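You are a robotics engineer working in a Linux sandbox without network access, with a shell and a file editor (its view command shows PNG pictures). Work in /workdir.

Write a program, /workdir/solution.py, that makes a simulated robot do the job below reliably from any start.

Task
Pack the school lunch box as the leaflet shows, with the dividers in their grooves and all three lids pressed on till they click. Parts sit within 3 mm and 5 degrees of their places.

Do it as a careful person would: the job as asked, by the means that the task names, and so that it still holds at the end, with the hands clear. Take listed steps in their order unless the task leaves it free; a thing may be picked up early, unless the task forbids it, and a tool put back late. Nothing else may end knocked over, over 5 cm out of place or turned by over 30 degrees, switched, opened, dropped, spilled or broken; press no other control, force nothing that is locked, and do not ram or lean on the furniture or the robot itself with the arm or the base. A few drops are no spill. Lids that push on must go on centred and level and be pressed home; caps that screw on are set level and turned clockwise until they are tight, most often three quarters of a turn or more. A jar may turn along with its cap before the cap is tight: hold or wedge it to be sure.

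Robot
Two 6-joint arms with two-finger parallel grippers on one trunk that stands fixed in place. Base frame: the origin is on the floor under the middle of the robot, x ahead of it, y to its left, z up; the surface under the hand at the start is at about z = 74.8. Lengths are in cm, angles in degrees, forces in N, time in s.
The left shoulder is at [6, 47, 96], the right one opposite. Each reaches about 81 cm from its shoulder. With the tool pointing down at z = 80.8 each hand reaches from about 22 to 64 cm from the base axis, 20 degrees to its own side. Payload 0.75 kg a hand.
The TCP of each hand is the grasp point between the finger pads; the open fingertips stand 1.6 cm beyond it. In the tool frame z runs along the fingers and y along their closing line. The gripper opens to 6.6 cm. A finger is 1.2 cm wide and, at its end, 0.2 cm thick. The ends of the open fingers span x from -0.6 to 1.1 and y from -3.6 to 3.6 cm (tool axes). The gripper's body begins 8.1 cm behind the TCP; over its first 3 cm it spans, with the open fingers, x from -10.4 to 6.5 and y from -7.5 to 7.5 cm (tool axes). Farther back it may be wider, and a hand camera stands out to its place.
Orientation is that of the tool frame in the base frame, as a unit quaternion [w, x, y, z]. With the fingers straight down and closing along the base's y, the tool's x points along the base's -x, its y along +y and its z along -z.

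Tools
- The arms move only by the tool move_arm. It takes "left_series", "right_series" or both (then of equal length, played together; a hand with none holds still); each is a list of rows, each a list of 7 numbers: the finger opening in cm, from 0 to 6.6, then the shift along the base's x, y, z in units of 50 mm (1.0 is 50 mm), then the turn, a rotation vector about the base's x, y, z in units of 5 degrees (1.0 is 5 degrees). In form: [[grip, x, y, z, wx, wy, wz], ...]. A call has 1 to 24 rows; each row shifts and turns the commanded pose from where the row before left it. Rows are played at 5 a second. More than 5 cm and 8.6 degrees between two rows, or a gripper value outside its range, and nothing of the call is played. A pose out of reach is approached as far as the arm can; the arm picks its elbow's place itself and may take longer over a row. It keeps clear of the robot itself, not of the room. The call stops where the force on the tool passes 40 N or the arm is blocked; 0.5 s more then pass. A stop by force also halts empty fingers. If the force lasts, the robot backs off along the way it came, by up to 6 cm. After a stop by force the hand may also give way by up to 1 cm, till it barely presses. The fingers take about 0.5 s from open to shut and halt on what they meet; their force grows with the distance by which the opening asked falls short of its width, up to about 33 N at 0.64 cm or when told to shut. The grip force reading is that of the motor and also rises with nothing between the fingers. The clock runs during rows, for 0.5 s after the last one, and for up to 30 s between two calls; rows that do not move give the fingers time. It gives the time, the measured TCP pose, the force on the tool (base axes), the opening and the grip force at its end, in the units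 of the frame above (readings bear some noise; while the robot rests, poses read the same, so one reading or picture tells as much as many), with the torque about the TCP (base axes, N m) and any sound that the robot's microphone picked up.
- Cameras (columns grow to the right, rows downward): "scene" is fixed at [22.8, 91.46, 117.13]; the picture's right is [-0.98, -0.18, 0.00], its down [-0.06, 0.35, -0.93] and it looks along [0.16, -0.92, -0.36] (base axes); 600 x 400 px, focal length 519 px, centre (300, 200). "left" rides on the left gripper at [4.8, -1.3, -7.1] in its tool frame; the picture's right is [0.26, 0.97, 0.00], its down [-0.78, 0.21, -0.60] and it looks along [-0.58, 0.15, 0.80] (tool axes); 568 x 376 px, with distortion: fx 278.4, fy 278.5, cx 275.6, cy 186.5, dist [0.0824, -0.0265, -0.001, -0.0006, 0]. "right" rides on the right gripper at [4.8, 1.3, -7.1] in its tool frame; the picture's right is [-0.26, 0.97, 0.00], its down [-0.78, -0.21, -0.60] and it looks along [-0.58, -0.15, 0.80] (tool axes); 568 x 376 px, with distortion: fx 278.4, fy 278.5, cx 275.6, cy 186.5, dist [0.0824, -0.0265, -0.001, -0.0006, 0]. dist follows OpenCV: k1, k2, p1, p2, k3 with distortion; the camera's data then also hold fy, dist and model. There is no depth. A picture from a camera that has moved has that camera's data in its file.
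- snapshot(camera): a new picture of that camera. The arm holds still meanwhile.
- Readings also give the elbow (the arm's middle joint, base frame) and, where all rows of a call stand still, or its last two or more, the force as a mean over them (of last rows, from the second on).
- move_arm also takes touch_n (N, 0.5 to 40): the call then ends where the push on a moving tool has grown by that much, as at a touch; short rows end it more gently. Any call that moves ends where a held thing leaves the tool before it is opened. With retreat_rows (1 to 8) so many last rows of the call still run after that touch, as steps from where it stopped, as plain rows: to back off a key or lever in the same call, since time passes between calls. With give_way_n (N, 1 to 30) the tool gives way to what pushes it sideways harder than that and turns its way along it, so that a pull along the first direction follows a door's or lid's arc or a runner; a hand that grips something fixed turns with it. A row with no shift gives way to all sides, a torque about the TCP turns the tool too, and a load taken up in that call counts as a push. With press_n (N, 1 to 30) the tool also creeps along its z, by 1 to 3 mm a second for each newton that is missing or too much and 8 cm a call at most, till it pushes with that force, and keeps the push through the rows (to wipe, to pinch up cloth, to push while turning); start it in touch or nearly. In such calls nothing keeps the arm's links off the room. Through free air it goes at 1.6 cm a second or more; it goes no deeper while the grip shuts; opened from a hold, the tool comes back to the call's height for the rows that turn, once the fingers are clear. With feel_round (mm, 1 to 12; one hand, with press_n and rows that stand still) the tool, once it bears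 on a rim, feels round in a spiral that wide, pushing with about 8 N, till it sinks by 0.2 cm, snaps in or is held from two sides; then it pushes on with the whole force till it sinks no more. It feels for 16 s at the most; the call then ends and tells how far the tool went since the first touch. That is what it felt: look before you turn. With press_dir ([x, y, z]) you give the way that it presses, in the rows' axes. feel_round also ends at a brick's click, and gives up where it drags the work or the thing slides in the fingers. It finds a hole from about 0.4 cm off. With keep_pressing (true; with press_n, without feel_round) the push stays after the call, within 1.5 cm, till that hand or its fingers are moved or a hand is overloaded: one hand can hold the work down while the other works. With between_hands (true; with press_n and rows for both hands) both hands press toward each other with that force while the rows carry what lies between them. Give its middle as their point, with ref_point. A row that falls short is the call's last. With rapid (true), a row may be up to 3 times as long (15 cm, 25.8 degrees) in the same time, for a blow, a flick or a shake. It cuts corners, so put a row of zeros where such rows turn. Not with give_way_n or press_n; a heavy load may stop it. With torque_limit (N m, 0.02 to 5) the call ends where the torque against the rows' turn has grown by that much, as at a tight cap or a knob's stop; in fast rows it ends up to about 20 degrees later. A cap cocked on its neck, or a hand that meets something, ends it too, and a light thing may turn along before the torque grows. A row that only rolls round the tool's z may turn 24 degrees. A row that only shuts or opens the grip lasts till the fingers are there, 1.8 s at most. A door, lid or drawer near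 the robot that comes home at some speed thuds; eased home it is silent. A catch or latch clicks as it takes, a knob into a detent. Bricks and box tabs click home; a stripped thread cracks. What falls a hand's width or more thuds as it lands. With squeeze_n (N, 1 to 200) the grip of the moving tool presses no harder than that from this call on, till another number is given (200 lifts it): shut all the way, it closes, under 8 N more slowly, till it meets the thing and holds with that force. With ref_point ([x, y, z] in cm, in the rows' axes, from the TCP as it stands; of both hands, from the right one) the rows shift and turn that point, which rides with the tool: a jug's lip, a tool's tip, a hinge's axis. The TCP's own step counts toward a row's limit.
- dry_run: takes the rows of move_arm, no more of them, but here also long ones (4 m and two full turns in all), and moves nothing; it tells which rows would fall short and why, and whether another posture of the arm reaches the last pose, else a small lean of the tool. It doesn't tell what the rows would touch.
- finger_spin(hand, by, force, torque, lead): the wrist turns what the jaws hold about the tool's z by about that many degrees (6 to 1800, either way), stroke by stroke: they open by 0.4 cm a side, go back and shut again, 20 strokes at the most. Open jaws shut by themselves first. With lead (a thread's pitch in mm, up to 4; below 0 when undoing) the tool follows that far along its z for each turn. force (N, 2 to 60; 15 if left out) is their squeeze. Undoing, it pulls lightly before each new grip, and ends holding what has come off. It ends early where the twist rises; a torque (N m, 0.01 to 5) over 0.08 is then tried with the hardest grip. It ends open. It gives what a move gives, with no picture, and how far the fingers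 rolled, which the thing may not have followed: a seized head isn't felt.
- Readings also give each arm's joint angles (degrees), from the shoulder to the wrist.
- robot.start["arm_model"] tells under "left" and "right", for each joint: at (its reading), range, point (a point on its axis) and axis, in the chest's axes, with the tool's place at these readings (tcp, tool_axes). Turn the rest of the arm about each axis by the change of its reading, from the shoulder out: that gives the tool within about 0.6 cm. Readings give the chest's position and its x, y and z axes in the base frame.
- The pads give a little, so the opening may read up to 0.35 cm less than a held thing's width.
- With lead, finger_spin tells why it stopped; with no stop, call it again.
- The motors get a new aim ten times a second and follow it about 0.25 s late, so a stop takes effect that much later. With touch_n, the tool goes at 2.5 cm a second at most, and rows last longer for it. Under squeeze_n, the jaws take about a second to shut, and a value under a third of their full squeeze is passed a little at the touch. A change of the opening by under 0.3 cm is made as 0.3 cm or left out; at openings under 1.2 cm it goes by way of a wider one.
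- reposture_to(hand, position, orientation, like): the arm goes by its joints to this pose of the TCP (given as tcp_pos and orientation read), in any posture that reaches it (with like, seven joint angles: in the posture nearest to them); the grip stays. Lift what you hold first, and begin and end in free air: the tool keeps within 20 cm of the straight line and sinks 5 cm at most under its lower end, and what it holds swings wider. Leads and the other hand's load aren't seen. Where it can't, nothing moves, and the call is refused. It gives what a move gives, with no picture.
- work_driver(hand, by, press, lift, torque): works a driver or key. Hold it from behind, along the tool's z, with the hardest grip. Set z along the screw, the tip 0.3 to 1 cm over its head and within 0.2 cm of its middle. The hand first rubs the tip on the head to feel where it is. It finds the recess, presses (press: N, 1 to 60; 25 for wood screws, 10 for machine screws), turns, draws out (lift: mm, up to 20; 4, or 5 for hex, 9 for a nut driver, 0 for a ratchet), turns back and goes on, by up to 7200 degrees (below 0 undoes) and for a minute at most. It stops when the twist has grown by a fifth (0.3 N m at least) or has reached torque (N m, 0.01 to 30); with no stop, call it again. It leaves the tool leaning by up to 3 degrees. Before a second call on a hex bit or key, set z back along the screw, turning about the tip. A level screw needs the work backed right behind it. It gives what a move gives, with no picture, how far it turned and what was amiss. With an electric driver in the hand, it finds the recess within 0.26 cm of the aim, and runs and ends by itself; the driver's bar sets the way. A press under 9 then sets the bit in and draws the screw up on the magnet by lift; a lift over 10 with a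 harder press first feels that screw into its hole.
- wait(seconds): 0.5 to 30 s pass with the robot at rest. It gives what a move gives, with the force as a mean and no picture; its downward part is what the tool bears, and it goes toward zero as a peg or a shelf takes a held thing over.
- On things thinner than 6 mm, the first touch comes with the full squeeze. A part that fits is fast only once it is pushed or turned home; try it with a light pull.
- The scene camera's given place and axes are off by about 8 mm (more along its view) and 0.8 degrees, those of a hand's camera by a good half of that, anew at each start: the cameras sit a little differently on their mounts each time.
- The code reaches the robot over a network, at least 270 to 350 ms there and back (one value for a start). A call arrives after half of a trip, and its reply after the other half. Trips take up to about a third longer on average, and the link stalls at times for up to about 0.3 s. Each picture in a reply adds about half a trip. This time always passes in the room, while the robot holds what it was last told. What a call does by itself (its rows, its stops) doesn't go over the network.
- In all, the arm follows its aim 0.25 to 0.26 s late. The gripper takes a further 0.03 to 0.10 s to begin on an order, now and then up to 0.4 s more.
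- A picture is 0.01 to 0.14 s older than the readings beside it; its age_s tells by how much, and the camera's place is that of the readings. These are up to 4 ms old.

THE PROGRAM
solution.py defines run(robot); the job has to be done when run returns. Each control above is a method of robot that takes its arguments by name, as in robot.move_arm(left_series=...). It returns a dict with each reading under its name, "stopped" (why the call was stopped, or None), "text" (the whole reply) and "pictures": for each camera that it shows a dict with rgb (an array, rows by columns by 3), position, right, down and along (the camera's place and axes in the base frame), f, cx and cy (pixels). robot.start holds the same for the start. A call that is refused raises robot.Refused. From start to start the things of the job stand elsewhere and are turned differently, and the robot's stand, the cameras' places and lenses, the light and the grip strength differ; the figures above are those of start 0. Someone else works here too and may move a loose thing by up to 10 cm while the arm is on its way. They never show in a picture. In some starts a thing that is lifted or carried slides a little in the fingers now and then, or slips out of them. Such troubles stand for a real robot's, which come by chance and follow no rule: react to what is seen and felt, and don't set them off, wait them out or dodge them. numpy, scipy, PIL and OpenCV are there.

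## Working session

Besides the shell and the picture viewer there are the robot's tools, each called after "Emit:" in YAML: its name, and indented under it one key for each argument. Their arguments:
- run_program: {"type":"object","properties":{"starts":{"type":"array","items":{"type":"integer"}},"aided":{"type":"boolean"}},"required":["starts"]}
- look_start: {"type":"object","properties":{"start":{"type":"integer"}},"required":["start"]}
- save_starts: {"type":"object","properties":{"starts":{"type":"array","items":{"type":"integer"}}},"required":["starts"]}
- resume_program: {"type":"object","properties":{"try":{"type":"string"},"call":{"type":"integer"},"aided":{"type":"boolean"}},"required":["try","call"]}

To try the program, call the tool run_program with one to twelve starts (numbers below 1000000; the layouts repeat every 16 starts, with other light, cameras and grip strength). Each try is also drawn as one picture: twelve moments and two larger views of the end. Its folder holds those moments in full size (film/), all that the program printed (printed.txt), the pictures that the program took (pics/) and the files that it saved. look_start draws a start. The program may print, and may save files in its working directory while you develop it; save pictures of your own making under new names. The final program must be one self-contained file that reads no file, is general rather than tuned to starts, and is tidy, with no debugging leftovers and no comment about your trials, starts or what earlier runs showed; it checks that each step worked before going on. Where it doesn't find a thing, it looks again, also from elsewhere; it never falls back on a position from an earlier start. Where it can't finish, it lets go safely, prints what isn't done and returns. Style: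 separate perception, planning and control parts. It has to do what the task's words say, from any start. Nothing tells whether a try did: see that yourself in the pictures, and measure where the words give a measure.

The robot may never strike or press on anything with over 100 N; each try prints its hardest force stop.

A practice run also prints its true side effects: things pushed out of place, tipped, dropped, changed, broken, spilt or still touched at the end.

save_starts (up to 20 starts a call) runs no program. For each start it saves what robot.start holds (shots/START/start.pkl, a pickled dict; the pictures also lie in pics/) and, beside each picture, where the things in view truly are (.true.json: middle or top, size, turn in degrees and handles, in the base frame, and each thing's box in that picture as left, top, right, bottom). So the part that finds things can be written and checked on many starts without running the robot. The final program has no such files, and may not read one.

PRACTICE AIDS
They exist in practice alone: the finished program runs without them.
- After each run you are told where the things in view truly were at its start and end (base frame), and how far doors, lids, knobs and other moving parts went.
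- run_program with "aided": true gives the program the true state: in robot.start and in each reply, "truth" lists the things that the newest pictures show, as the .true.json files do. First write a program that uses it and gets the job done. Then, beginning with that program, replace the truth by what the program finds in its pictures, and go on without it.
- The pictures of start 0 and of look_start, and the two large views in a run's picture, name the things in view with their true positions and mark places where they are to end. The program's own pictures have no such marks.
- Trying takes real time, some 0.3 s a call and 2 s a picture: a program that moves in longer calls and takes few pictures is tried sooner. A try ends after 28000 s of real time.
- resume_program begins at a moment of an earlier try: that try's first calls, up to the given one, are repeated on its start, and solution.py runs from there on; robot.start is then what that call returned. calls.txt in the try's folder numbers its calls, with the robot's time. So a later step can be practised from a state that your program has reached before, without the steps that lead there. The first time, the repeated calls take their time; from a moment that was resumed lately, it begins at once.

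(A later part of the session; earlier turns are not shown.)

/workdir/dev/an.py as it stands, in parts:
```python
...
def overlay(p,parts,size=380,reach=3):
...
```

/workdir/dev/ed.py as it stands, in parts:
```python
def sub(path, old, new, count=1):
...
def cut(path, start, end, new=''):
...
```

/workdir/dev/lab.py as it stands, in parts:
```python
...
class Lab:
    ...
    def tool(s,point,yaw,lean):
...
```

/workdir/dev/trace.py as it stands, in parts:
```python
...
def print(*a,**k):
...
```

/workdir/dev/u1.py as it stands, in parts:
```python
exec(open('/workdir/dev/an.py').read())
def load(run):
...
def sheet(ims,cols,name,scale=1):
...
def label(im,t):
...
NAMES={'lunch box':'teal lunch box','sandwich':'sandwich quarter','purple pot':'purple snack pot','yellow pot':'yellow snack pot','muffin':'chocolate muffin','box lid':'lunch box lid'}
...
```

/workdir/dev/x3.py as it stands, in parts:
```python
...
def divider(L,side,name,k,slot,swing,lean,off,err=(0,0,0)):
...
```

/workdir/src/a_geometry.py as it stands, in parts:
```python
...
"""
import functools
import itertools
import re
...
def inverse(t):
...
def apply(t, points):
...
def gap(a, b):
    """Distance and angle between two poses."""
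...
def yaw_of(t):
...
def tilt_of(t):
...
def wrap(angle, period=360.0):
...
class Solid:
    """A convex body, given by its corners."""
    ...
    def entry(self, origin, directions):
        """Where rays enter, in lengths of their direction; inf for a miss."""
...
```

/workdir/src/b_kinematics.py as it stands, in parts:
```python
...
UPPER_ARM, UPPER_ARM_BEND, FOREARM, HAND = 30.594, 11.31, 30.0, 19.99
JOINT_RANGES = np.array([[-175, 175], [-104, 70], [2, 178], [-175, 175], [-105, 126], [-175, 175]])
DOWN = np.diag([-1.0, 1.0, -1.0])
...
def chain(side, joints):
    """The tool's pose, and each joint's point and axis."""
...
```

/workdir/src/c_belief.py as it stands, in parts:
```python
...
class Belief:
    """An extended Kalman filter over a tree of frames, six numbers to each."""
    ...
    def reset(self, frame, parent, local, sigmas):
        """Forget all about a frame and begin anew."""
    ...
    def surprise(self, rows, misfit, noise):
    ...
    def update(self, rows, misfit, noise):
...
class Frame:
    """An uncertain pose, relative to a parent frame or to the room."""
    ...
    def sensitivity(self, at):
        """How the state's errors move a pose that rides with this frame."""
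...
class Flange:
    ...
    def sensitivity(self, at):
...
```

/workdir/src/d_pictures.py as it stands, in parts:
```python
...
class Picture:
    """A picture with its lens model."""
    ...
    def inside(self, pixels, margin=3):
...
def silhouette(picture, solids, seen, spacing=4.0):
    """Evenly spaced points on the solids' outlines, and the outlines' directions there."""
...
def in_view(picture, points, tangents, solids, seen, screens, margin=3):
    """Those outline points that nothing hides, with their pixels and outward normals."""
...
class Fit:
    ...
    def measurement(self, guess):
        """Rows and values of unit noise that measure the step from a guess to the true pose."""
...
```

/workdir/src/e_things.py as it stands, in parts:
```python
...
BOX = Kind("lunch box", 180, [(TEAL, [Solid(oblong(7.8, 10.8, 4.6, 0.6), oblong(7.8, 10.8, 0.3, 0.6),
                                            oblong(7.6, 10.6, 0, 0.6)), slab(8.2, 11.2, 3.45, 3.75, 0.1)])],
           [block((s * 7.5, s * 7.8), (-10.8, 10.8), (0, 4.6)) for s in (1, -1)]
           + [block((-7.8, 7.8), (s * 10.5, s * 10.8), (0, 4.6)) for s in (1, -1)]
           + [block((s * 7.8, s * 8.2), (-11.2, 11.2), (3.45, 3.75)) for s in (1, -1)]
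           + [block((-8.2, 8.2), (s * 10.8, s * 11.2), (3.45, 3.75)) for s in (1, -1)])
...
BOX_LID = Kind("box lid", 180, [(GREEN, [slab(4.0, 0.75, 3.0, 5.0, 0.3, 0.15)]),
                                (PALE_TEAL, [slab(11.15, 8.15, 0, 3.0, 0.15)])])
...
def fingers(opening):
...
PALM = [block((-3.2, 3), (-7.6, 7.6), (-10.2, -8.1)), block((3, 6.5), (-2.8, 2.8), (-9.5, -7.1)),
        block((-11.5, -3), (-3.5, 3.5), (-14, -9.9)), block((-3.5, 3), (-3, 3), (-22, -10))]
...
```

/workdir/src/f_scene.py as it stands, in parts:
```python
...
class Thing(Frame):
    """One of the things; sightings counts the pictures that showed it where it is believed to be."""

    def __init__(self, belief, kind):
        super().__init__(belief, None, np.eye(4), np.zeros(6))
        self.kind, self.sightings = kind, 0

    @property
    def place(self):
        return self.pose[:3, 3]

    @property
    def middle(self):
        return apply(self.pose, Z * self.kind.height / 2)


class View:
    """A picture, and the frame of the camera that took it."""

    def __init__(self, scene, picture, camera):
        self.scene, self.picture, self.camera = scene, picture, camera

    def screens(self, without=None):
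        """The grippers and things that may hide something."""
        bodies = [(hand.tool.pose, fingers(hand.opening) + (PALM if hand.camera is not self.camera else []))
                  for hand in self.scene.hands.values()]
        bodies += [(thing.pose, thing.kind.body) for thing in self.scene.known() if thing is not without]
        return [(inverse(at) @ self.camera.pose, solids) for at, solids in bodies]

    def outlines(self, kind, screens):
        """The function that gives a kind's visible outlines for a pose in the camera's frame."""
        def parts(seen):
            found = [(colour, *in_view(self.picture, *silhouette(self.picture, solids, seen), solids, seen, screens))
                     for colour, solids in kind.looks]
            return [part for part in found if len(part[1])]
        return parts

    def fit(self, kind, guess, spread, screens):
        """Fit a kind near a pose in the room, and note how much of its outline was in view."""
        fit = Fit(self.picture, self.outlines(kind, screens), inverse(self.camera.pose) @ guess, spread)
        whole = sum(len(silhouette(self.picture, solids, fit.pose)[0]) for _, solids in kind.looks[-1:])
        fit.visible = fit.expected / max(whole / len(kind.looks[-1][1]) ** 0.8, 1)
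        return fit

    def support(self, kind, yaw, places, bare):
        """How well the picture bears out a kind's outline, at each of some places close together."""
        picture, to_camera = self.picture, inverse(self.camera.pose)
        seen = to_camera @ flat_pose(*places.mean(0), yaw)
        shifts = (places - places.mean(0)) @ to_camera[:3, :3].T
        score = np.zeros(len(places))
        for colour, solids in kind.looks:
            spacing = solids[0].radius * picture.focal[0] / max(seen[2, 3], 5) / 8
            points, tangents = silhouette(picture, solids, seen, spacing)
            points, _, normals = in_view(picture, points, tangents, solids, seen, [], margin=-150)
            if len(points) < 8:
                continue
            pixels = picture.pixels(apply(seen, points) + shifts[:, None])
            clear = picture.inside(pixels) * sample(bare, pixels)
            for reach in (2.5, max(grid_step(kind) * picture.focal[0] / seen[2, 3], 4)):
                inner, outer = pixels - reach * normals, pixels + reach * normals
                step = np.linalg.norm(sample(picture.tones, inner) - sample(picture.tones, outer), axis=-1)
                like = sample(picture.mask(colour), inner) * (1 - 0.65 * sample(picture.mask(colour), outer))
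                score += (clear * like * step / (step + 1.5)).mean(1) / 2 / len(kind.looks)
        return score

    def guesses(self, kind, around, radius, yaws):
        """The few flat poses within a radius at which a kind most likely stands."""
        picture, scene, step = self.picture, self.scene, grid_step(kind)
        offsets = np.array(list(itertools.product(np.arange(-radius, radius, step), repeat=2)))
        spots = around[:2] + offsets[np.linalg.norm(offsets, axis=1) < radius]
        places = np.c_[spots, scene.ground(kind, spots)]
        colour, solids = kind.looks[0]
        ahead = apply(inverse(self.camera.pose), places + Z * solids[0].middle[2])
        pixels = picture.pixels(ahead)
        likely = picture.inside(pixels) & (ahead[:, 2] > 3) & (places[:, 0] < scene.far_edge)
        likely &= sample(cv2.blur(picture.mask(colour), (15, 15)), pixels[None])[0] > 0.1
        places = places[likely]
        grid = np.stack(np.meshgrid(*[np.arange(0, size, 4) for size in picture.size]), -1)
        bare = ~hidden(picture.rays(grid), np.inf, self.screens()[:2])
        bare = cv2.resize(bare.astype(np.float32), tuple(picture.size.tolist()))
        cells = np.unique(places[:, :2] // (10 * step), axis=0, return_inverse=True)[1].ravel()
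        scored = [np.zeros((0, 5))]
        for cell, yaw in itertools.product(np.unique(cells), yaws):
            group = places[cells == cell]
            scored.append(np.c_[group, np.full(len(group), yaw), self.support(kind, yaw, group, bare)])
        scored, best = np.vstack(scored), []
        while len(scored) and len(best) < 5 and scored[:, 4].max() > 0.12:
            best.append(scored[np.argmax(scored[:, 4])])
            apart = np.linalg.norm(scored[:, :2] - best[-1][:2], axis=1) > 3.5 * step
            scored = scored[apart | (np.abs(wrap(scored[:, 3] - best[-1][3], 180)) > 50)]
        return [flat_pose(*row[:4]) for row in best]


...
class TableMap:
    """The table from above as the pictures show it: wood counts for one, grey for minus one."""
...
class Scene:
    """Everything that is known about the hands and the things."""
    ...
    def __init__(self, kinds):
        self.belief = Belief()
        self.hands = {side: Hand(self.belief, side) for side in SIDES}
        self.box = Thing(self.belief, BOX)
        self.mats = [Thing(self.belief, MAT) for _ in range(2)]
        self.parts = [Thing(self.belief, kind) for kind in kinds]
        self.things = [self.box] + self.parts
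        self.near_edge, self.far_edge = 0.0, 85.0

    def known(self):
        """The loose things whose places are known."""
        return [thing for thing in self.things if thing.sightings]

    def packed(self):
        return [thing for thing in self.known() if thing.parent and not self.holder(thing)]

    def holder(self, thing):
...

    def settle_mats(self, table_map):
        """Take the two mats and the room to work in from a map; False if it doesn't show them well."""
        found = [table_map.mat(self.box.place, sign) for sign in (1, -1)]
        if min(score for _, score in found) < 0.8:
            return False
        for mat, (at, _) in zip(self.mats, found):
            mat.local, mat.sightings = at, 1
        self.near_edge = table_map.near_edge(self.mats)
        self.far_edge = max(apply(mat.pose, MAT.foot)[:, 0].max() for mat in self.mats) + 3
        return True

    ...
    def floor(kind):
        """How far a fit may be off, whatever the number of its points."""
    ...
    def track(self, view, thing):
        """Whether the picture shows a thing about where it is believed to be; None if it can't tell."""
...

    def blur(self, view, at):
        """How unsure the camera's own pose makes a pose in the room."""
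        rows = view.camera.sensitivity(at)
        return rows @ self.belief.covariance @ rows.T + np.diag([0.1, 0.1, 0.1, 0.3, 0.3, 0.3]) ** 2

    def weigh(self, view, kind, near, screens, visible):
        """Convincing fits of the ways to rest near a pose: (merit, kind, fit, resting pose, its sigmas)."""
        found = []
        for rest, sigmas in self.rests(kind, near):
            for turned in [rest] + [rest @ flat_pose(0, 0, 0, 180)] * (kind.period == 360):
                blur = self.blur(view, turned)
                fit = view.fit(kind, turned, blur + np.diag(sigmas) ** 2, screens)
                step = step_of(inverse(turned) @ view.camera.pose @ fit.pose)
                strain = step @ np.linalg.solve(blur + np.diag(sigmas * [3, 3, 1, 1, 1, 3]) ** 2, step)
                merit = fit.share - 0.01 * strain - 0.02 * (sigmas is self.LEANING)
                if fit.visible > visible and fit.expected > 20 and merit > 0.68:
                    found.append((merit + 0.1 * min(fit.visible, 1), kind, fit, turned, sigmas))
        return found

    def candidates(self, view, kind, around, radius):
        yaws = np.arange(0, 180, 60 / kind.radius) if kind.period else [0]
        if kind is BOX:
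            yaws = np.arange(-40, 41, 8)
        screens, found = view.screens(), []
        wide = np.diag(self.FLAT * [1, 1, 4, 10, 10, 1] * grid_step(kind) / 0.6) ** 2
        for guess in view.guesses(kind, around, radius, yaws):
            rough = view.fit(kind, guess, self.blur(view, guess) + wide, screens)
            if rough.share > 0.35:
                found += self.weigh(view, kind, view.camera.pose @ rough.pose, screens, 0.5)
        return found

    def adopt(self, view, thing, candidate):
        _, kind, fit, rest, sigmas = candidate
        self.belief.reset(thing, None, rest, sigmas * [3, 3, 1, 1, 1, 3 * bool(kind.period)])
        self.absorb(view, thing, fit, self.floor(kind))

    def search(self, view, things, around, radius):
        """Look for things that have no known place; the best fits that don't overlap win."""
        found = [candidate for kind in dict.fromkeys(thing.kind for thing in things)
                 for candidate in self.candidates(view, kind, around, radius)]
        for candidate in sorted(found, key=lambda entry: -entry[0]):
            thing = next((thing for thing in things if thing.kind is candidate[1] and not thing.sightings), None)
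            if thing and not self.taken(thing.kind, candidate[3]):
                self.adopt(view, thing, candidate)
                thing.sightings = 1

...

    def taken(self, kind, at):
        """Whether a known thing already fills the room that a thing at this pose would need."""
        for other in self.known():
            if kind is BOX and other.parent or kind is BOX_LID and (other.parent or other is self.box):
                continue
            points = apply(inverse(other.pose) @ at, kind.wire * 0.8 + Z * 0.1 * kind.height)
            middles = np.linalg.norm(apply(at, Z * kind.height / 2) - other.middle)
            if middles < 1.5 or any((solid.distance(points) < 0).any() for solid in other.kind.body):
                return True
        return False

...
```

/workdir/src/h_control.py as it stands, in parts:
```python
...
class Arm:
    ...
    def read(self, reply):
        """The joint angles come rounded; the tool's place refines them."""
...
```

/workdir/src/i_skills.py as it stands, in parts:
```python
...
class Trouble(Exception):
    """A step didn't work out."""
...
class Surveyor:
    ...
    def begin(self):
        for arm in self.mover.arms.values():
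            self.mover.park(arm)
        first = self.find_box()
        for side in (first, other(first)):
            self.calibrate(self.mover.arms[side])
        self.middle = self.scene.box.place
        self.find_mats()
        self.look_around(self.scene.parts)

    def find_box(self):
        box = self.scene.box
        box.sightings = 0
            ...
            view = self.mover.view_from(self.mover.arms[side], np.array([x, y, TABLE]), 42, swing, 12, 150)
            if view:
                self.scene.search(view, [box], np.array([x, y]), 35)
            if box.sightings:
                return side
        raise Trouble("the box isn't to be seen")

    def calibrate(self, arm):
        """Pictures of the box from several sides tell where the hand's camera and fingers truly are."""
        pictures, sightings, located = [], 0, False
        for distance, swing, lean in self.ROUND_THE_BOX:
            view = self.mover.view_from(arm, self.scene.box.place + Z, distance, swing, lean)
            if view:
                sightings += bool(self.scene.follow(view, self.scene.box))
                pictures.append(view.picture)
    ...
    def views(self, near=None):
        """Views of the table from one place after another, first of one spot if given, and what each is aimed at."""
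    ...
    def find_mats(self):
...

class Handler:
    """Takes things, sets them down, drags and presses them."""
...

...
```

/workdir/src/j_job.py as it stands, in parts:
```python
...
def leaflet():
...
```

```bash
cd /workdir && cp -r src backup/src_d && cat > tmp/e.py <<'E'
import sys; sys.path.insert(0,'/workdir/dev')
from ed import *
sub('a_','import functools\n','import copy\nimport functools\n')
sub('b_','[2, 178]','[2, 157]')
cut('f_','class View:','    def fit(self, kind, guess','''class View:
    """A picture, and the frame of the camera that took it."""

    def __init__(self, scene, picture, camera):
        self.scene, self.picture, self.camera = scene, picture, camera
        self.grippers = [(inverse(hand.tool.pose) @ camera.pose, fingers(hand.opening) + PALM * (hand.camera is not camera))
                         for hand in scene.hands.values()]

    def frozen(self):
        """The same view, to be kept while the camera moves on."""
        view = copy.copy(self)
        view.camera = Frame(Belief(), None, self.camera.pose, [0.12, 0.12, 0.12, 0.3, 0.3, 0.3])
        return view

    def blur(self, at):
        """How unsure the camera's own pose makes a pose in the room."""
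        rows = self.camera.sensitivity(at)
        return rows @ self.camera.belief.covariance @ rows.T + np.diag([0.1, 0.1, 0.1, 0.3, 0.3, 0.3]) ** 2

    def screens(self, without=None):
        """The grippers and things that may hide something."""
        skipped = [without, *self.scene.fittings] if without is self.scene.box else [without]
        return self.grippers + [(inverse(thing.pose) @ self.camera.pose, thing.kind.body)
                                for thing in self.scene.known() if thing not in skipped]

    def outlines(self, kind, screens):
        """The function that gives a kind's visible outlines for a pose in the camera's frame."""
        looks = [(*look, -np.inf) for look in kind.looks]
        if kind is BOX:
            looks += [(*look, BOX.height - 0.3) for look in self.scene.fittings.values()]

        def parts(seen):
            found = []
            for colour, solids, lowest in looks:
                points, tangents = silhouette(self.picture, solids, seen)
                high = points[:, 2] > lowest
                found.append((colour, *in_view(self.picture, points[high], tangents[high], solids, seen, screens)))
            return [part for part in found if len(part[1])]
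        return parts

''')
sub('f_','''        likely = picture.inside(pixels) & (ahead[:, 2] > 3) & (places[:, 0] < scene.far_edge)
''','''        likely = picture.inside(pixels) & (ahead[:, 2] > 3) & scene.on_table(places)
''')
sub('f_','self.screens()[:2])','self.grippers)')
sub('f_','''        self.near_edge, self.far_edge = 0.0, 85.0
''','''        self.fittings = {}
        self.near_edge, self.far_edge = 0.0, 85.0
''')
sub('f_','''    def settle_mats(self''','''    def fix(self, divider, local):
        """A divider sits in its grooves: from now on its top edge counts as a part of the box."""
        self.belief.reset(divider, self.box, local, np.zeros(6))
        colour, solids = divider.kind.looks[0]
        self.fittings[divider] = (colour, [Solid(apply(local, solids[0].corners))])

    def on_table(self, places):
        return (places[..., 0] > self.near_edge - 1.5) & (places[..., 0] < self.far_edge)

    def settle_mats(self''')
cut('f_','    def blur(self, view, at):','    def weigh(','')
sub('f_','self.blur(view, turned)','view.blur(turned)')
sub('f_','self.blur(view, guess)','view.blur(guess)')
open('/workdir/src/f_scene.py','a').write('''

class Claim(Thing):
    """A thing as one picture seems to show it, to be borne out by other pictures."""

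    def __init__(self, kind, rest, sigmas):
        super().__init__(Belief(), kind)
        self.rest, self.sigmas, self.marks = rest, sigmas, []

    def hear(self, views):
        """Fit one pose to all the views that show its place, and mark how well each agrees."""
        belief, kind = self.belief, self.kind
        belief.reset(self, None, self.rest, self.sigmas)
        self.marks = []
        for view in views:
            blur = view.blur(self.pose)
            fit = view.fit(kind, self.pose, belief.covariance + blur, view.screens())
            if fit.visible > 0.4 and fit.expected > 20:
                rows, values = fit.measurement(inverse(view.camera.pose) @ self.pose)
                noise = np.eye(len(values)) + rows @ (blur + np.diag(np.square(Scene.floor(kind)))) @ rows.T
                self.marks.append(fit.share - 0.015 * min(belief.surprise(rows, values, noise), 20))
                if self.marks[-1] > 0.6:
                    belief.update(rows, values, noise)
        self.sightings = sum(mark > 0.6 for mark in self.marks)

    @property
    def merit(self):
        return sum(self.marks) / (len(self.marks) + 0.3)
''')
E
python3 tmp/e.py; cat > dev/c3.py <<'E'
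exec(open('/workdir/dev/u1.py').read())
import time,re
def setup(run):
    L=load(run); notes=open(f'/workdir/runs/{run}/notes.txt').read().split('\n')
    a=int([l for l in notes if ' offsets ' in l][-1].split()[0]); b=int([l for l in notes if ' found ' in l][0].split()[0])
    e=re.search(r'edges (\S+) (\S+)',[l for l in notes if 'mats True' in l][0])
    S=[s for s in L if a<s['call']<=b]
    sc=Scene([s.kind for s in leaflet()]); sc.near_edge,sc.far_edge=float(e[1]),float(e[2])
    for m,P in zip(sc.mats,S[-1]['mats']): m.local=P; m.sightings=1
    sc.box.local=S[-1]['things'][0][1]; sc.box.sightings=9
    V=[]
    for s in S:
        if any(gap(s['cam'],v.camera.pose)[0]<2 for v in V): continue
        v=View(sc,Picture(s['c']),sc.hands[s['side']].camera); v.camera=Frame(Belief(),None,s['cam'],[0.12,0.12,0.12,0.3,0.3,0.3])
        v.grippers=[(inverse(t)@s['cam'],fingers(o)+(PALM if k!=s['side'] else [])) for k,(t,o) in s['tools'].items()]
        v.target=apply(s['cam'],Z*35); V.append(v)
    truth=S[-1]['truth']; off=sc.box.place[:2]-truth['teal lunch box'][0]['centre'][:2]
    return sc,V,truth,off
def judge(c,truth,off):
    ts=truth.get(NAMES.get(c.kind.name,c.kind.name),[])
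    if not ts: return 'none'
    t=min(ts,key=lambda t:np.linalg.norm(c.middle[:2]-off-t['centre'][:2])); d=np.linalg.norm(c.middle[:2]-off-t['centre'][:2]); dz=c.middle[2]-t['centre'][2]
    dy=wrap(yaw_of(c.pose)-t['yaw']-(0 if c.kind is BOX_LID else 90),180) if c.kind.period else 0
    return ('TRUE ' if d<1.1 and abs(dz)<.45 and abs(tilt_of(c.pose)-t['tilt'])<6 and abs(dy)<8 else 'near ' if d<2.5 else 'FALSE')+f' d{d:.1f} z{dz:.1f} t{tilt_of(c.pose):.0f}/{t["tilt"]} y{dy:.0f}'
if __name__=='__main__':
  for run in sys.argv[1:]:
    sc,V,truth,off=setup(run); t0=time.time(); claims=[]
    for v in V:
        for kind in dict.fromkeys(t.kind for t in sc.parts):
            for m,k,fit,rest,sig in sc.candidates(v,kind,v.target,35):
                if not any(c.kind is k and c.sigmas is sig and abs(c.rest[2,3]-rest[2,3])<.3 and np.linalg.norm(c.rest[:2,3]-rest[:2,3])<.8 and abs(wrap(yaw_of(c.rest)-yaw_of(rest),k.period or 1))<10 for c in claims): claims.append(Claim(k,rest,sig))
    t1=time.time()
    for c in claims: c.hear(V)
    print(run,len(V),'views',len(claims),'claims %.0f s, %.0f s'%(t1-t0,time.time()-t1))
    for c in sorted(claims,key=lambda c:-c.merit): print('  %.2f'%c.merit,c.kind.name,judge(c,truth,off),np.array(c.marks))
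E
python3 dev/c3.py 016_start33 > tmp/o1 & python3 dev/c3.py 016_start42 > tmp/o2; wait; cat tmp/o1 tmp/o2
```

```text
016_start33 24 views 61 claims 75 s, 10 s
  0.96 yellow pot lid TRUE  d0.2 z0.0 t0/0 y0 [1.   0.99 1.   0.99 1.   1.   1.   1.  ]
  0.95 satsuma TRUE  d0.2 z0.1 t0/0 y0 [0.98 0.99 0.99 0.96 0.98 0.99 0.98 0.99 0.99]
  0.95 satsuma TRUE  d0.2 z0.1 t0/0 y0 [0.95 0.99 0.99 0.96 0.98 0.99 0.98 0.99 0.99]
  0.94 purple pot TRUE  d0.2 z-0.0 t0/0 y0 [0.96 0.97 1.   0.96 0.95 0.99 0.94 1.   1.   0.96 0.95 0.94]
  0.94 sandwich TRUE  d0.1 z-0.1 t0/0 y0 [1.   1.   0.97 0.86 0.99 1.   0.99 0.99]
  0.94 purple pot TRUE  d0.2 z-0.0 t0/0 y0 [0.9  0.96 0.99 0.96 0.95 0.99 0.94 1.   1.   0.96 0.95 0.94]
  0.94 purple pot TRUE  d0.2 z-0.0 t0/0 y0 [0.93 0.96 1.   0.96 0.94 0.96 0.94 1.   1.   0.96 0.95 0.94]
  0.93 purple pot TRUE  d0.2 z-0.0 t0/0 y0 [0.95 0.94 0.97 0.96 0.95 0.95 0.94 1.   1.   0.96 0.95 0.94]
  0.93 sandwich TRUE  d0.1 z-0.1 t0/0 y0 [0.97 0.99 0.97 0.86 0.99 1.   0.99 0.99]
  0.92 muffin TRUE  d0.2 z0.0 t0/0 y0 [0.95 0.92 1.   1.   0.98 0.98]
  0.91 yellow pot TRUE  d0.2 z0.0 t0/0 y0 [0.99 0.99 0.99 0.99 0.9  0.58 0.99 0.99 1.   0.99]
  0.91 yellow pot TRUE  d0.2 z0.0 t0/0 y0 [0.97 0.99 0.99 0.99 0.89 0.58 0.99 0.99 1.   1.  ]
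  0.91 yellow pot TRUE  d0.2 z0.0 t0/0 y0 [0.96 0.98 0.99 0.99 0.9  0.58 0.99 0.99 1.   0.99]
  0.91 purple pot lid TRUE  d0.3 z-0.0 t0/0 y0 [0.97 0.92 1.   0.97 0.96]
  0.90 box lid TRUE  d0.2 z-0.0 t0/0 y0 [0.98 0.88 0.85 0.96 0.9  0.93 0.85 0.98 0.93 0.92 0.93 0.9 ]
  0.89 box lid TRUE  d0.2 z-0.0 t0/0 y0 [0.93 0.84 0.87 0.96 0.9  0.92 0.85 0.97 0.94 0.92 0.93 0.9 ]
  0.88 sandwich TRUE  d0.3 z-0.2 t17/17 y1 [0.98 0.95 0.96 0.89]
  0.88 box lid TRUE  d0.2 z-0.0 t0/0 y0 [0.78 0.88 0.85 0.94 0.89 0.93 0.85 0.98 0.93 0.92 0.94 0.9 ]
  0.88 short divider TRUE  d0.2 z0.0 t0/0 y0 [0.91 0.91 0.89 1.   0.81 0.88 0.97 0.99 0.83 0.8  0.91]
  0.87 purple pot lid TRUE  d0.4 z-0.0 t0/0 y0 [0.8  0.95 0.95 0.96 0.96]
  0.86 long divider TRUE  d0.6 z0.0 t0/0 y0 [0.91 0.92 0.9  0.83 0.88 0.83 0.91 0.89 0.96 0.79]
  0.84 long divider TRUE  d0.7 z0.0 t0/0 y0 [0.94 0.8  0.87 0.98 0.72 0.92 0.76 0.89 0.95]
  0.84 short divider TRUE  d0.2 z0.0 t0/0 y1 [0.86 0.81 0.83 0.84 0.88 0.99 0.94]
  0.84 short divider TRUE  d0.2 z0.0 t0/0 y1 [0.86 0.81 0.83 0.84 0.85 0.99 0.94]
  0.81 freezer block TRUE  d0.4 z-0.0 t0/0 y0 [0.78 0.99 0.85 0.77 0.8  0.99 0.99 0.86 0.8  0.83 0.72 0.69 0.68]
  0.81 sandwich near  d0.1 z0.0 t7/0 y-1 [0.85 0.96 0.72 0.46 0.94 0.94 0.86 0.97]
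  0.80 freezer block TRUE  d0.4 z-0.0 t0/0 y0 [0.85 0.86 0.78 0.82 0.99 0.99 0.84 0.8  0.83 0.72 0.69 0.68]
  0.79 long divider TRUE  d0.7 z0.0 t0/0 y0 [0.87 0.73 0.82 0.83 0.8  0.81 0.82 0.82 0.86]
  0.79 freezer block TRUE  d0.4 z-0.0 t0/0 y0 [0.77 0.83 0.77 0.81 0.99 0.99 0.84 0.8  0.83 0.71 0.69 0.67]
  0.78 long divider TRUE  d0.6 z0.0 t0/0 y0 [0.84 0.85 0.85 0.74 0.83 0.79 0.84 0.76 0.85 0.7 ]
  0.77 freezer block TRUE  d0.4 z-0.0 t0/0 y1 [0.53 0.95 0.78 0.71 0.8  0.99 0.98 0.83 0.8  0.81 0.72 0.69 0.68]
  0.72 satsuma FALSE d15.4 z0.1 t0/0 y0 [0.91 0.83 0.78 0.41 0.58 0.88 0.86 0.95 0.54]
  0.72 satsuma FALSE d15.5 z0.1 t0/0 y0 [0.84 0.79 0.78 0.41 0.61 0.86 0.9  0.96 0.52]
  0.70 long divider TRUE  d1.1 z0.1 t0/0 y0 [0.66 0.75 0.66 0.63 0.82 0.64 0.76 0.74 0.91 0.69]
  0.65 long divider near  d1.5 z0.0 t0/0 y0 [0.66 0.73 0.62 0.59 0.79 0.61 0.68 0.76 0.82 0.47]
  0.65 long divider near  d1.8 z0.0 t0/0 y1 [0.64 0.61 0.62 0.78 0.6  0.71 0.6  0.84 0.61]
  0.65 long divider near  d2.0 z0.1 t0/0 y1 [0.66 0.63 0.62 0.83 0.68 0.71 0.5  0.76 0.61]
  0.63 long divider FALSE d2.7 z0.0 t0/0 y0 [0.65 0.66 0.6  0.5  0.63 0.59 0.67 0.82 0.8  0.52]
  0.62 long divider near  d2.4 z0.0 t0/0 y0 [0.57 0.81 0.65 0.55 0.61 0.58 0.62 0.73 0.77 0.47]
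  0.60 long divider near  d1.9 z0.0 t0/0 y0 [0.62 0.61 0.68 0.55 0.53 0.64 0.66 0.65 0.75 0.5 ]
  0.59 long divider near  d2.2 z0.0 t0/0 y0 [0.57 0.6  0.68 0.57 0.57 0.63 0.61 0.63 0.74 0.47]
  0.58 long divider FALSE d2.7 z0.0 t0/0 y0 [0.61 0.59 0.69 0.53 0.63 0.61 0.62 0.6  0.7  0.42]
  0.57 long divider FALSE d3.2 z0.0 t0/0 y0 [0.58 0.56 0.7  0.53 0.51 0.61 0.64 0.58 0.67 0.46]
  0.56 long divider FALSE d3.8 z0.0 t0/0 y1 [0.58 0.51 0.58 0.74 0.54 0.87 0.26 0.62 0.54]
  0.54 long divider FALSE d3.5 z0.1 t0/0 y0 [0.59 0.45 0.54 0.74 0.45 0.86 0.23 0.64 0.54]
  0.52 sandwich near  d1.5 z-1.0 t0/17 y83 [0.43 0.55 0.43 0.82]
  0.50 sandwich near  d0.6 z-1.2 t0/0 y0 [0.83 0.51 0.92 0.02 0.54 0.68 0.1  0.55]
  0.50 sandwich near  d0.7 z-1.2 t0/0 y0 [0.88 0.5  0.93 0.03 0.52 0.66 0.07 0.55]
  0.48 freezer block FALSE d4.2 z-0.0 t0/0 y0 [0.51 0.58 0.47 0.55 0.49 0.2  0.61 0.44 0.65 0.5  0.42 0.62 0.38]
  0.44 short divider FALSE d36.9 z-1.1 t0/0 y-89 [0.46 0.36 0.8  0.43 0.36 0.53 0.45 0.34 0.31]
  0.41 short divider FALSE d7.1 z-1.1 t0/0 y-90 [0.35 0.37 0.53 0.38 0.36 0.71 0.42 0.38 0.41 0.35]
  0.41 sandwich FALSE d37.6 z-0.1 t0/0 y44 [0.41 0.48 0.69 0.17 0.41 0.34 0.54 0.09 0.37 0.49 0.47 0.6 ]
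  0.41 satsuma FALSE d8.9 z0.1 t0/0 y0 [0.49 0.49 0.4  0.33 0.69 0.37 0.36 0.42 0.41 0.28]
  0.39 sandwich near  d1.2 z-1.3 t0/0 y-89 [0.77 0.43 0.59 0.   0.42 0.44 0.69 0.04 0.29]
  0.39 short divider FALSE d36.6 z-1.1 t0/0 y-89 [0.39 0.31 0.62 0.36 0.05 0.36 0.68 0.69 0.28 0.29]
  0.36 short divider FALSE d17.6 z-1.3 t66/0 y1 [0.29 0.32 0.32 0.62]
  0.34 short divider FALSE d24.0 z-1.2 t0/0 y-89 [0.36 0.39 0.37 0.04 0.41 0.75 0.29 0.37 0.22]
  0.32 short divider FALSE d24.3 z-1.2 t0/0 y-89 [0.32 0.36 0.   0.38 0.7  0.27 0.36 0.23]
  0.27 purple pot lid near  d1.6 z-0.0 t0/0 y0 [0.04 0.38 0.09 0.08 0.85]
  0.20 purple pot lid FALSE d25.4 z-0.6 t15/0 y0 [0.2  0.04 0.78 0.02 0.19 0.07 0.16]
  0.20 purple pot lid FALSE d25.7 z-0.5 t13/0 y0 [0.11 0.1  0.28 0.   0.78 0.05 0.13]
016_start42 20 views 51 claims 59 s, 7 s
  0.89 freezer block TRUE  d0.8 z-0.0 t0/0 y1 [0.89 0.99 0.82 0.86 0.99 0.68 0.98 0.98 0.97 0.99]
  0.89 muffin TRUE  d0.4 z0.0 t0/0 y0 [0.88 0.99 0.87 0.93 0.95 0.97 0.92 0.86 0.88]
  0.88 freezer block TRUE  d0.7 z-0.0 t0/0 y1 [0.81 0.97 0.85 0.87 1.   0.68 0.99 0.99 0.97 0.99]
  0.88 muffin TRUE  d0.4 z0.0 t0/0 y0 [0.88 1.   0.87 0.92 0.95 0.97 0.92 0.86 0.85]
  0.84 box lid TRUE  d0.7 z0.0 t0/0 y1 [0.92 0.86 0.91 0.93 0.77 0.98 0.65 0.98 0.91 0.77]
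  0.84 box lid TRUE  d0.7 z0.0 t0/0 y1 [0.97 0.86 0.91 0.92 0.77 0.97 0.63 0.98 0.89 0.77]
  0.84 short divider TRUE  d0.6 z0.1 t0/0 y1 [0.91 0.92 0.79 0.99 0.76 0.85 0.93 0.76 0.73 0.99]
  0.83 yellow pot TRUE  d0.4 z0.0 t0/0 y0 [0.88 0.93 0.87 0.77 0.97 0.9  0.92 0.68]
  0.82 satsuma TRUE  d0.3 z0.1 t0/0 y0 [0.98 0.97 0.6  0.43 0.96 0.98 0.97 0.92]
  0.81 yellow pot TRUE  d0.5 z0.0 t0/0 y0 [0.9  0.9  0.78 0.76 0.97 0.89 0.91 0.62]
  0.81 yellow pot TRUE  d0.4 z0.0 t0/0 y0 [0.78 0.92 0.83 0.75 0.97 0.89 0.91 0.68]
  0.81 long divider TRUE  d0.7 z0.1 t0/0 y1 [0.81 0.82 0.84 0.93 0.86 0.84]
  0.81 long divider TRUE  d0.8 z0.1 t0/0 y1 [0.85 0.83 0.83 0.93 0.81 0.82]
  0.80 yellow pot TRUE  d0.5 z0.0 t0/0 y0 [0.84 0.89 0.74 0.75 0.97 0.9  0.9  0.66]
  0.79 purple pot TRUE  d0.3 z-0.0 t0/0 y0 [0.97 0.73 0.82 0.84 0.77 0.88]
  0.79 long divider TRUE  d0.8 z0.0 t0/0 y1 [0.89 0.9  0.73 0.79 0.93 0.8  0.77 0.74]
  0.79 purple pot lid TRUE  d0.5 z-0.0 t0/0 y0 [1.   0.78 0.89 0.87 0.63]
  0.78 short divider TRUE  d0.6 z0.1 t0/0 y1 [0.77 0.84 0.77 0.82 0.95]
  0.76 sandwich TRUE  d0.3 z-0.0 t0/0 y1 [0.83 0.85 0.65 0.98 0.49 0.98]
  0.75 yellow pot lid TRUE  d0.5 z0.0 t0/0 y0 [0.78 0.92 0.66 0.87]
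  0.74 long divider TRUE  d0.8 z0.1 t0/0 y1 [0.87 0.84 0.75 0.72 0.86 0.71 0.71 0.69]
  0.74 long divider TRUE  d0.7 z0.1 t0/0 y1 [0.76 0.75 0.79 0.77 0.8  0.79]
  0.74 sandwich TRUE  d0.3 z-0.0 t0/0 y1 [0.74 0.82 0.65 0.99 0.47 0.98]
  0.73 long divider TRUE  d0.8 z0.1 t0/0 y1 [0.8  0.76 0.78 0.79 0.7  0.78]
  0.72 long divider TRUE  d0.8 z0.0 t0/0 y1 [0.56 0.85 0.58 0.76 0.92 0.79 0.76 0.74]
  0.67 purple pot TRUE  d0.5 z-0.0 t0/0 y0 [0.47 0.66 0.77 0.82 0.76 0.76]
  0.67 sandwich TRUE  d0.3 z0.0 t4/0 y0 [0.72 0.83 0.64 0.94 0.4  0.42 0.97]
  0.66 purple pot near  d0.6 z-1.2 t0/0 y0 [0.85 0.85 0.48 0.62 0.57 0.82]
  0.66 freezer block near  d2.3 z-0.4 t13/0 y8 [0.71 0.93 0.81 0.72 0.56 0.43 0.58 0.45 0.94]
  0.65 long divider near  d1.9 z0.1 t0/0 y1 [0.6  0.62 0.59 0.87 0.69 0.72]
  0.64 long divider FALSE d2.5 z0.1 t0/0 y0 [0.59 0.56 0.64 0.8  0.77 0.68]
  0.64 freezer block FALSE d2.8 z-0.0 t0/0 y1 [0.63 0.65 0.52 0.77 0.66 0.5  0.61 0.68 0.89]
  0.63 long divider near  d2.3 z0.1 t0/0 y1 [0.61 0.6  0.62 0.74 0.62 0.78]
  0.63 freezer block near  d1.6 z-0.0 t0/0 y0 [0.52 0.66 0.47 0.61 0.68 0.6  0.78 0.64 0.65 0.84]
  0.60 long divider FALSE d2.7 z0.0 t0/0 y0 [0.58 0.56 0.57 0.83 0.54 0.73]
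  0.59 long divider near  d2.5 z0.1 t0/0 y1 [0.67 0.66 0.59 0.49 0.79 0.67 0.52 0.47]
  0.56 freezer block FALSE d4.1 z-0.0 t0/0 y1 [0.55 0.57 0.49 0.77 0.58 0.51 0.51 0.58 0.69]
  0.54 freezer block FALSE d5.5 z-0.0 t0/0 y0 [0.49 0.52 0.5  0.83 0.55 0.41 0.46 0.55 0.69]
  0.51 short divider FALSE d63.5 z0.0 t0/0 y-89 [0.83 0.54 0.39 0.45]
  0.51 purple pot lid FALSE d10.2 z0.0 t0/0 y0 [0.38 0.53 0.64 0.44 0.73]
  0.50 short divider FALSE d63.6 z-0.1 t16/0 y-82 [0.8  0.4  0.54 0.42]
  0.48 freezer block FALSE d6.4 z-0.0 t0/0 y0 [0.42 0.42 0.39 0.76 0.52 0.37 0.38 0.57 0.65]
  0.48 satsuma FALSE d15.8 z0.1 t0/0 y0 [0.69 0.13 0.82 0.28 0.61]
  0.47 purple pot near  d0.3 z-0.1 t21/0 y0 [0.47 0.32 0.38 0.49 0.54 0.78]
  0.47 freezer block FALSE d2.9 z-0.4 t13/0 y9 [0.57 0.67 0.42 0.57 0.83 0.12 0.03 0.02 0.72 0.87]
  0.41 purple pot lid FALSE d11.0 z0.0 t0/0 y0 [0.53 0.68 0.47 0.23 0.27]
  0.32 yellow pot lid FALSE d9.1 z0.0 t0/0 y0 [0.56 0.13 0.74 0.04 0.4  0.11]
  0.30 yellow pot lid FALSE d9.0 z-0.0 t0/0 y0 [0.51 0.05 0.73 0.04 0.49 0.07]
  0.29 yellow pot lid FALSE d8.8 z0.0 t0/0 y0 [0.33 0.06 0.7  0.04 0.58 0.11]
  0.27 yellow pot lid FALSE d10.9 z0.0 t0/0 y0 [0.69 0.32 0.16 0.12 0.13]
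  0.24 sandwich FALSE d47.4 z1.2 t0/0 y-6 [0.2  0.43 0.17 0.17 0.69 0.14 0.12 0.16 0.21]
```

```bash
cd /workdir && cat > tmp/e.py <<'E'
import sys; sys.path.insert(0,'/workdir/dev')
from ed import *
cut('f_','class Claim(Thing):',None,'''class Claim(Thing):
    """A thing as one picture seems to show it, to be borne out by other pictures."""

    def __init__(self, kind, rest, sigmas):
        super().__init__(Belief(), kind)
        self.belief.reset(self, None, rest, sigmas)
        self.rest, self.sigmas, self.marks = rest, sigmas, []

    @property
    def merit(self):
        return sum(self.marks) / (len(self.marks) + 0.3)

    def covers(self, kind, rest, sigmas):
        """Whether that would be the same claim again."""
        shift, turned = np.abs(rest - self.rest)[:3, 3], wrap(yaw_of(rest) - yaw_of(self.rest), kind.period or 1)
        return kind is self.kind and sigmas is self.sigmas and (shift < (0.5, 0.5, 0.3)).all() and abs(turned) < 8

    def hear(self, view):
        """Mark how well a view agrees, if it shows the place."""
        blur = view.blur(self.pose)
        fit = view.fit(self.kind, self.pose, self.belief.covariance + blur, view.screens())
        if fit.visible > 0.4 and fit.expected > 20:
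            rows, values = fit.measurement(inverse(view.camera.pose) @ self.pose)
            noise = np.eye(len(values)) + rows @ (blur + np.diag(np.square(Scene.floor(self.kind)))) @ rows.T
            self.marks.append(fit.share - 0.015 * min(self.belief.surprise(rows, values, noise), 20))
            if self.marks[-1] > 0.6:
                self.belief.update(rows, values, noise)
                self.sightings += 1


class Census:
    """Finds some things in several pictures together. The claims that they bear out best win."""

    def __init__(self, scene, things):
        self.scene, self.things = scene, things
        self.views, self.claims = [], []

    def add(self, view, around):
        """Take in a frozen view, and place the things anew; True once all of them are certain."""
        for thing in self.things:
            thing.sightings = 0
        for claim in self.claims:
            claim.hear(view)
        self.views.insert(0, view)
        for kind in dict.fromkeys(thing.kind for thing in self.things):
            for _, _, _, rest, sigmas in self.scene.candidates(view, kind, around, 35):
                if not any(claim.covers(kind, rest, sigmas) for claim in self.claims):
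                    self.claims.append(Claim(kind, rest, sigmas))
                    for witness in self.views:
                        self.claims[-1].hear(witness)
        return self.settle() == len(self.things)

    def settle(self):
        """Give each thing the best claim that leaves room for the others; how many are certain."""
        certain = 0
        for claim in sorted(self.claims, key=lambda claim: -claim.merit):
            thing = next((thing for thing in self.things if thing.kind is claim.kind and not thing.sightings), None)
            if thing and claim.merit > 0.58 and not self.scene.taken(claim.kind, claim.pose):
                sigmas = claim.sigmas * [0.6, 0.6, 1, 1, 1, 0.5 * bool(claim.kind.period)]
                self.scene.belief.reset(thing, None, claim.pose, sigmas)
                thing.sightings, thing.glimpsed = claim.sightings, False
                certain += claim.sightings > 2 and claim.merit > 0.7
        return certain
''')
sub('f_','''    """One of the things; sightings counts the pictures that showed it where it is believed to be."""
''','''    """One of the things; sightings counts the pictures that showed it where it is believed to be.

    It is only glimpsed if it was found in a single picture."""
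''')
sub('f_','self.kind, self.sightings = kind, 0','self.kind, self.sightings, self.glimpsed = kind, 0, False')
cut('f_','    def search(self, view, things','    def taken(','''    def search(self, view, thing, around, radius):
        """Look for a thing in one picture; True if it is found."""
        sightings, thing.sightings = thing.sightings, 0
        found = [entry for entry in self.candidates(view, thing.kind, around, radius) if not self.taken(thing.kind, entry[3])]
        if found:
            self.adopt(view, thing, found)
            thing.glimpsed = thing is not self.box
        thing.sightings = sightings + bool(found)
        return bool(found)

    def reconsider(self, view, thing):
        """From close by, decide anew which way round a thing is; True if it was seen."""
        found = self.weigh(view, thing.kind, thing.pose, view.screens(thing), 0.3)
        if found:
            self.adopt(view, thing, found)
        return bool(found)

    def follow(self, view, thing):
        """Track a thing, and look round it if it has been moved; None if the picture can't tell."""
        seen = self.track(view, thing)
        if seen is False and not thing.parent:
            return self.search(view, thing, thing.place, 13)
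        return seen

''')
sub('f_','''    def adopt(self, view, thing, candidate):
        _, kind, fit, rest, sigmas = candidate
''','''    def adopt(self, view, thing, candidates):
        _, kind, fit, rest, sigmas = max(candidates, key=lambda entry: entry[0])
''')
sub('f_','''        return [thing for thing in self.things if thing.sightings]
''','''        return [thing for thing in self.things if thing.sightings]

    def tracked(self):
        return [thing for thing in self.known() if thing not in self.fittings]
''')
# surveyor
cut('i_','        self.find_mats()\n','    def find_box','''        census, table_map, views = Census(self.scene, self.scene.parts), TableMap(), self.views()
        kept = []
        for view, target in views:
            table_map.add(view)
            kept.append((view, target))
            if len(kept) > 3 and self.scene.settle_mats(table_map):
                return any(census.add(*entry) for entry in itertools.chain(kept, views))
        raise Trouble("the board and the tray aren't to be seen")

''')
sub('i_','''            if view:
                self.scene.search(view, [box], np.array([x, y]), 35)
            if box.sightings:
                return side
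''','''            if view and self.scene.search(view, box, np.array([x, y]), 35):
                return side
''')
cut('i_','            if view:\n                yield view, target','class Handler','''            if view:
                for thing in self.scene.tracked():
                    self.scene.track(view, thing)
                yield view.frozen(), target

    def look_for(self, thing):
        """Look till a thing's place is certain, first where it was last known; False if it isn't seen."""
        census, near = Census(self.scene, [thing]), thing.place if thing.place.any() else None
        thing.sightings = 0
        return any(census.add(*entry) for entry in self.views(near)) or bool(thing.sightings)


''')
E
python3 tmp/e.py; cat > dev/c4.py <<'E'
exec(open('/workdir/dev/c3.py').read().split("if __name__")[0])
for run in sys.argv[1:]:
    sc,V,truth,off=setup(run); t0=time.time(); C=Census(sc,sc.parts)
    for k,v in enumerate(V):
        done=C.add(v,v.target)
        if done: break
    print(run,done,k+1,'of',len(V),'%.0f s'%(time.time()-t0),[(t.kind.name,t.sightings,judge(t,truth,off)) for t in sc.parts if t.sightings<3 or not judge(t,truth,off).startswith('TRUE')],flush=True)
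E
python3 dev/c4.py 016_start{32,33,34,35,36,37} > tmp/o1 & python3 dev/c4.py 016_start{38,39,40,41,42,43} > tmp/o2; wait; cat tmp/o1 tmp/o2
```

```text
016_start32 False 8 of 8 30 s [('sandwich', 2, 'TRUE  d0.2 z-0.1 t0/0 y-0'), ('yellow pot lid', 2, 'TRUE  d0.1 z-0.0 t0/0 y0')]
016_start33 True 20 of 24 74 s []
016_start34 False 14 of 14 54 s [('purple pot lid', 2, 'TRUE  d0.8 z0.0 t0/0 y0')]
016_start35 False 20 of 20 72 s []
016_start36 False 12 of 12 50 s [('purple pot lid', 2, 'TRUE  d0.5 z-0.0 t0/0 y0')]
016_start37 True 16 of 24 63 s []
016_start38 False 20 of 20 72 s []
016_start39 False 22 of 22 86 s []
016_start40 False 24 of 24 92 s []
016_start41 False 14 of 14 59 s [('sandwich', 0, 'FALSE d36.8 z-74.9 t0/0 y36'), ('purple pot lid', 2, 'TRUE  d0.2 z0.0 t0/0 y0'), ('yellow pot lid', 1, 'TRUE  d0.1 z0.0 t0/0 y0')]
016_start42 False 20 of 20 64 s [('sandwich', 0, 'FALSE d41.9 z-74.9 t0/0 y82')]
016_start43 True 14 of 20 48 s []
```

```bash
cd /workdir && cat > dev/c4.py <<'E'
exec(open('/workdir/dev/c3.py').read().split("if __name__")[0])
for run in sys.argv[1:]:
    sc,V,truth,off=setup(run); t0=time.time(); C=Census(sc,sc.parts)
    for k,v in enumerate(V):
        done=C.add(v,v.target)
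        if done: break
    print(run,done,k+1,'of',len(V),'%.0f s'%(time.time()-t0),flush=True)
    for t in sc.parts:
        cs=[c for c in C.claims if c.kind is t.kind and (not t.sightings or gap(c.pose,t.pose)[0]<1e-6)]
        if not t.sightings:
            print('   MISSING',t.kind.name,[(x['centre'],x['yaw'],x['tilt']) for x in truth.get(NAMES.get(t.kind.name,t.kind.name),[])])
            for c in sorted(cs,key=lambda c:-c.merit)[:5]: print('      %.2f'%c.merit,judge(c,truth,off),np.array(c.marks))
        elif t.sightings<3 or cs[0].merit<.74 or not judge(t,truth,off).startswith('TRUE'): print('   %.2f'%cs[0].merit,t.kind.name,t.place,judge(t,truth,off),np.array(cs[0].marks))
E
python3 dev/c4.py 016_start{35,38,41} > tmp/o1 & python3 dev/c4.py 016_start{39,40,42} > tmp/o2; wait; cat tmp/o1 tmp/o2
```

```text
016_start35 False 20 of 20 74 s
   0.64 sandwich [ 31.91 -41.32  75.46] TRUE  d0.1 z-0.1 t16/18 y-1 [0.85 0.66 0.53 0.7 ]
016_start38 False 20 of 20 66 s
   0.68 sandwich [ 32.25 -39.76  75.98] TRUE  d0.1 z-0.1 t0/0 y-1 [0.97 0.74 0.43 0.77]
   0.74 yellow pot lid [ 48.48 -36.27  75.99] TRUE  d0.2 z-0.0 t0/0 y0 [0.73 0.62 0.94 0.78 0.85]
016_start41 False 14 of 14 56 s
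   0.72 short divider [38.3  16.92 76.  ] TRUE  d0.1 z0.1 t0/0 y-1 [0.81 0.73 0.6  0.86 0.79 0.67 0.77]
   0.71 short divider [33.95 16.96 76.  ] TRUE  d0.1 z0.1 t0/0 y-0 [0.92 0.79 0.71 0.89 0.81 0.84 0.   0.93]
   0.72 freezer block [ 57.82 -30.38  76.  ] TRUE  d0.2 z-0.0 t0/0 y0 [0.92 0.69 0.75 0.52 0.46 0.99 0.93]
   0.72 sandwich [ 31.95 -18.44  74.97] TRUE  d0.1 z0.1 t4/0 y-1 [0.96 0.99 0.51 0.77 0.29 0.99]
   MISSING sandwich [([31.7, -18.5, 76.2], -126.0, 0), ([33.1, -48.3, 77.4], -120.0, 0)]
      0.72 TRUE  d0.1 z0.1 t4/0 y-1 [0.96 0.99 0.51 0.77 0.29 0.99]
      0.70 TRUE  d0.1 z-0.0 t0/0 y-1 [0.99 0.99 0.47 0.81 0.23 0.94]
      0.53 TRUE  d0.2 z-0.0 t0/0 y-1 [0.87 0.6  0.39 0.4 ]
      0.41 near  d0.6 z0.5 t7/0 y-90 [0.77 0.26 0.41 0.26 0.42 0.45]
      0.41 near  d0.4 z-0.1 t0/0 y89 [0.8  0.27 0.37 0.35 0.42 0.36]
   0.67 purple pot [ 29.97 -38.32  75.5 ] TRUE  d0.2 z0.0 t14/19 y0 [0.73 0.52 0.98 0.35 0.9  0.73]
   0.81 purple pot lid [ 57.76 -45.94  76.  ] TRUE  d0.2 z0.0 t0/0 y0 [0.92 0.96]
   0.59 yellow pot lid [ 49.21 -45.89  76.  ] TRUE  d0.1 z0.0 t0/0 y0 [0.94 0.41 0.6 ]
016_start39 False 22 of 22 88 s
   0.69 sandwich [ 30.2  -37.7   75.55] TRUE  d0.2 z-0.2 t18/20 y0 [0.98 0.76 0.39 0.82]
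016_start40 False 24 of 24 91 s
   0.68 sandwich [ 30.62 -40.65  75.46] TRUE  d0.3 z-0.3 t18/19 y-1 [0.87 0.77 0.33 0.94]
016_start42 False 20 of 20 66 s
   MISSING sandwich [([37.8, -17.0, 76.2], -172.0, 0), ([37.4, -51.1, 77.0], 90.0, 20)]
      0.76 TRUE  d0.3 z-0.0 t0/0 y1 [0.83 0.85 0.65 0.98 0.49 0.98]
      0.74 TRUE  d0.3 z-0.0 t0/0 y1 [0.74 0.82 0.65 0.99 0.47 0.98]
      0.72 near  d0.3 z0.0 t6/0 y-1 [0.73 0.8  0.64 0.97 0.45 0.97]
      0.24 FALSE d47.4 z1.2 t0/0 y-6 [0.69 0.16 0.14 0.38 0.19 0.14 0.12 0.16 0.21]
```

```bash
cd /workdir && cat > tmp/q.py <<'E'
exec(open('/workdir/dev/c3.py').read().split("if __name__")[0])
ims=[]
for run,name,spot in [('016_start41','sandwich',(32,-18.4)),('016_start41','yellow pot lid',(49.2,-45.9)),('016_start40','sandwich',(30.6,-40.6)),('016_start41','freezer block',(57.8,-30.4)),('016_start41','purple pot',(30,-38.3))]:
    sc,V,truth,off=setup(run); th=[t for t in sc.parts if t.kind.name==name][:1]; C=Census(sc,th)
    for v in V: C.add(v,np.array(spot))
    c=max([c for c in C.claims if np.linalg.norm(c.place[:2]-spot)<1.5],key=lambda c:c.merit); th[0].sightings=0
    out=[]
    for v in V:
        blur=v.blur(c.pose); fit=v.fit(c.kind,c.pose,c.belief.covariance+blur,v.screens())
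        if fit.visible>.4 and fit.expected>20:
            rows,values=fit.measurement(inverse(v.camera.pose)@c.pose); noise=np.eye(len(values))+rows@(blur+np.diag(np.square(Scene.floor(c.kind))))@rows.T
            s=c.belief.surprise(rows,values,noise); out.append(f'{fit.share:.2f}/{s:.0f}')
            if fit.share<.7 or s>10: ims.append(label(overlay(v.picture,v.outlines(c.kind,v.screens())(fit.pose),260),f'{fit.share:.2f}/{s:.0f}'))
    print(run,name,out)
sheet(ims[:12],4,'a')
E
python3 tmp/q.py
```

```text
016_start41 sandwich ['1.00/1', '1.00/0', '0.46/1', '0.79/1', '0.30/1', '1.00/1']
016_start41 yellow pot lid ['0.46/1', '0.95/1', '0.61/1']
016_start40 sandwich ['0.85/3', '0.90/0', '0.35/0', '0.98/2']
016_start41 freezer block ['0.92/1', '0.70/0', '0.73/1', '0.56/4', '0.46/0', '1.00/0', '0.94/1']
016_start41 purple pot ['1.00/1', '0.67/1', '0.86/1', '0.43/1', '0.95/1', '0.75/0']
```

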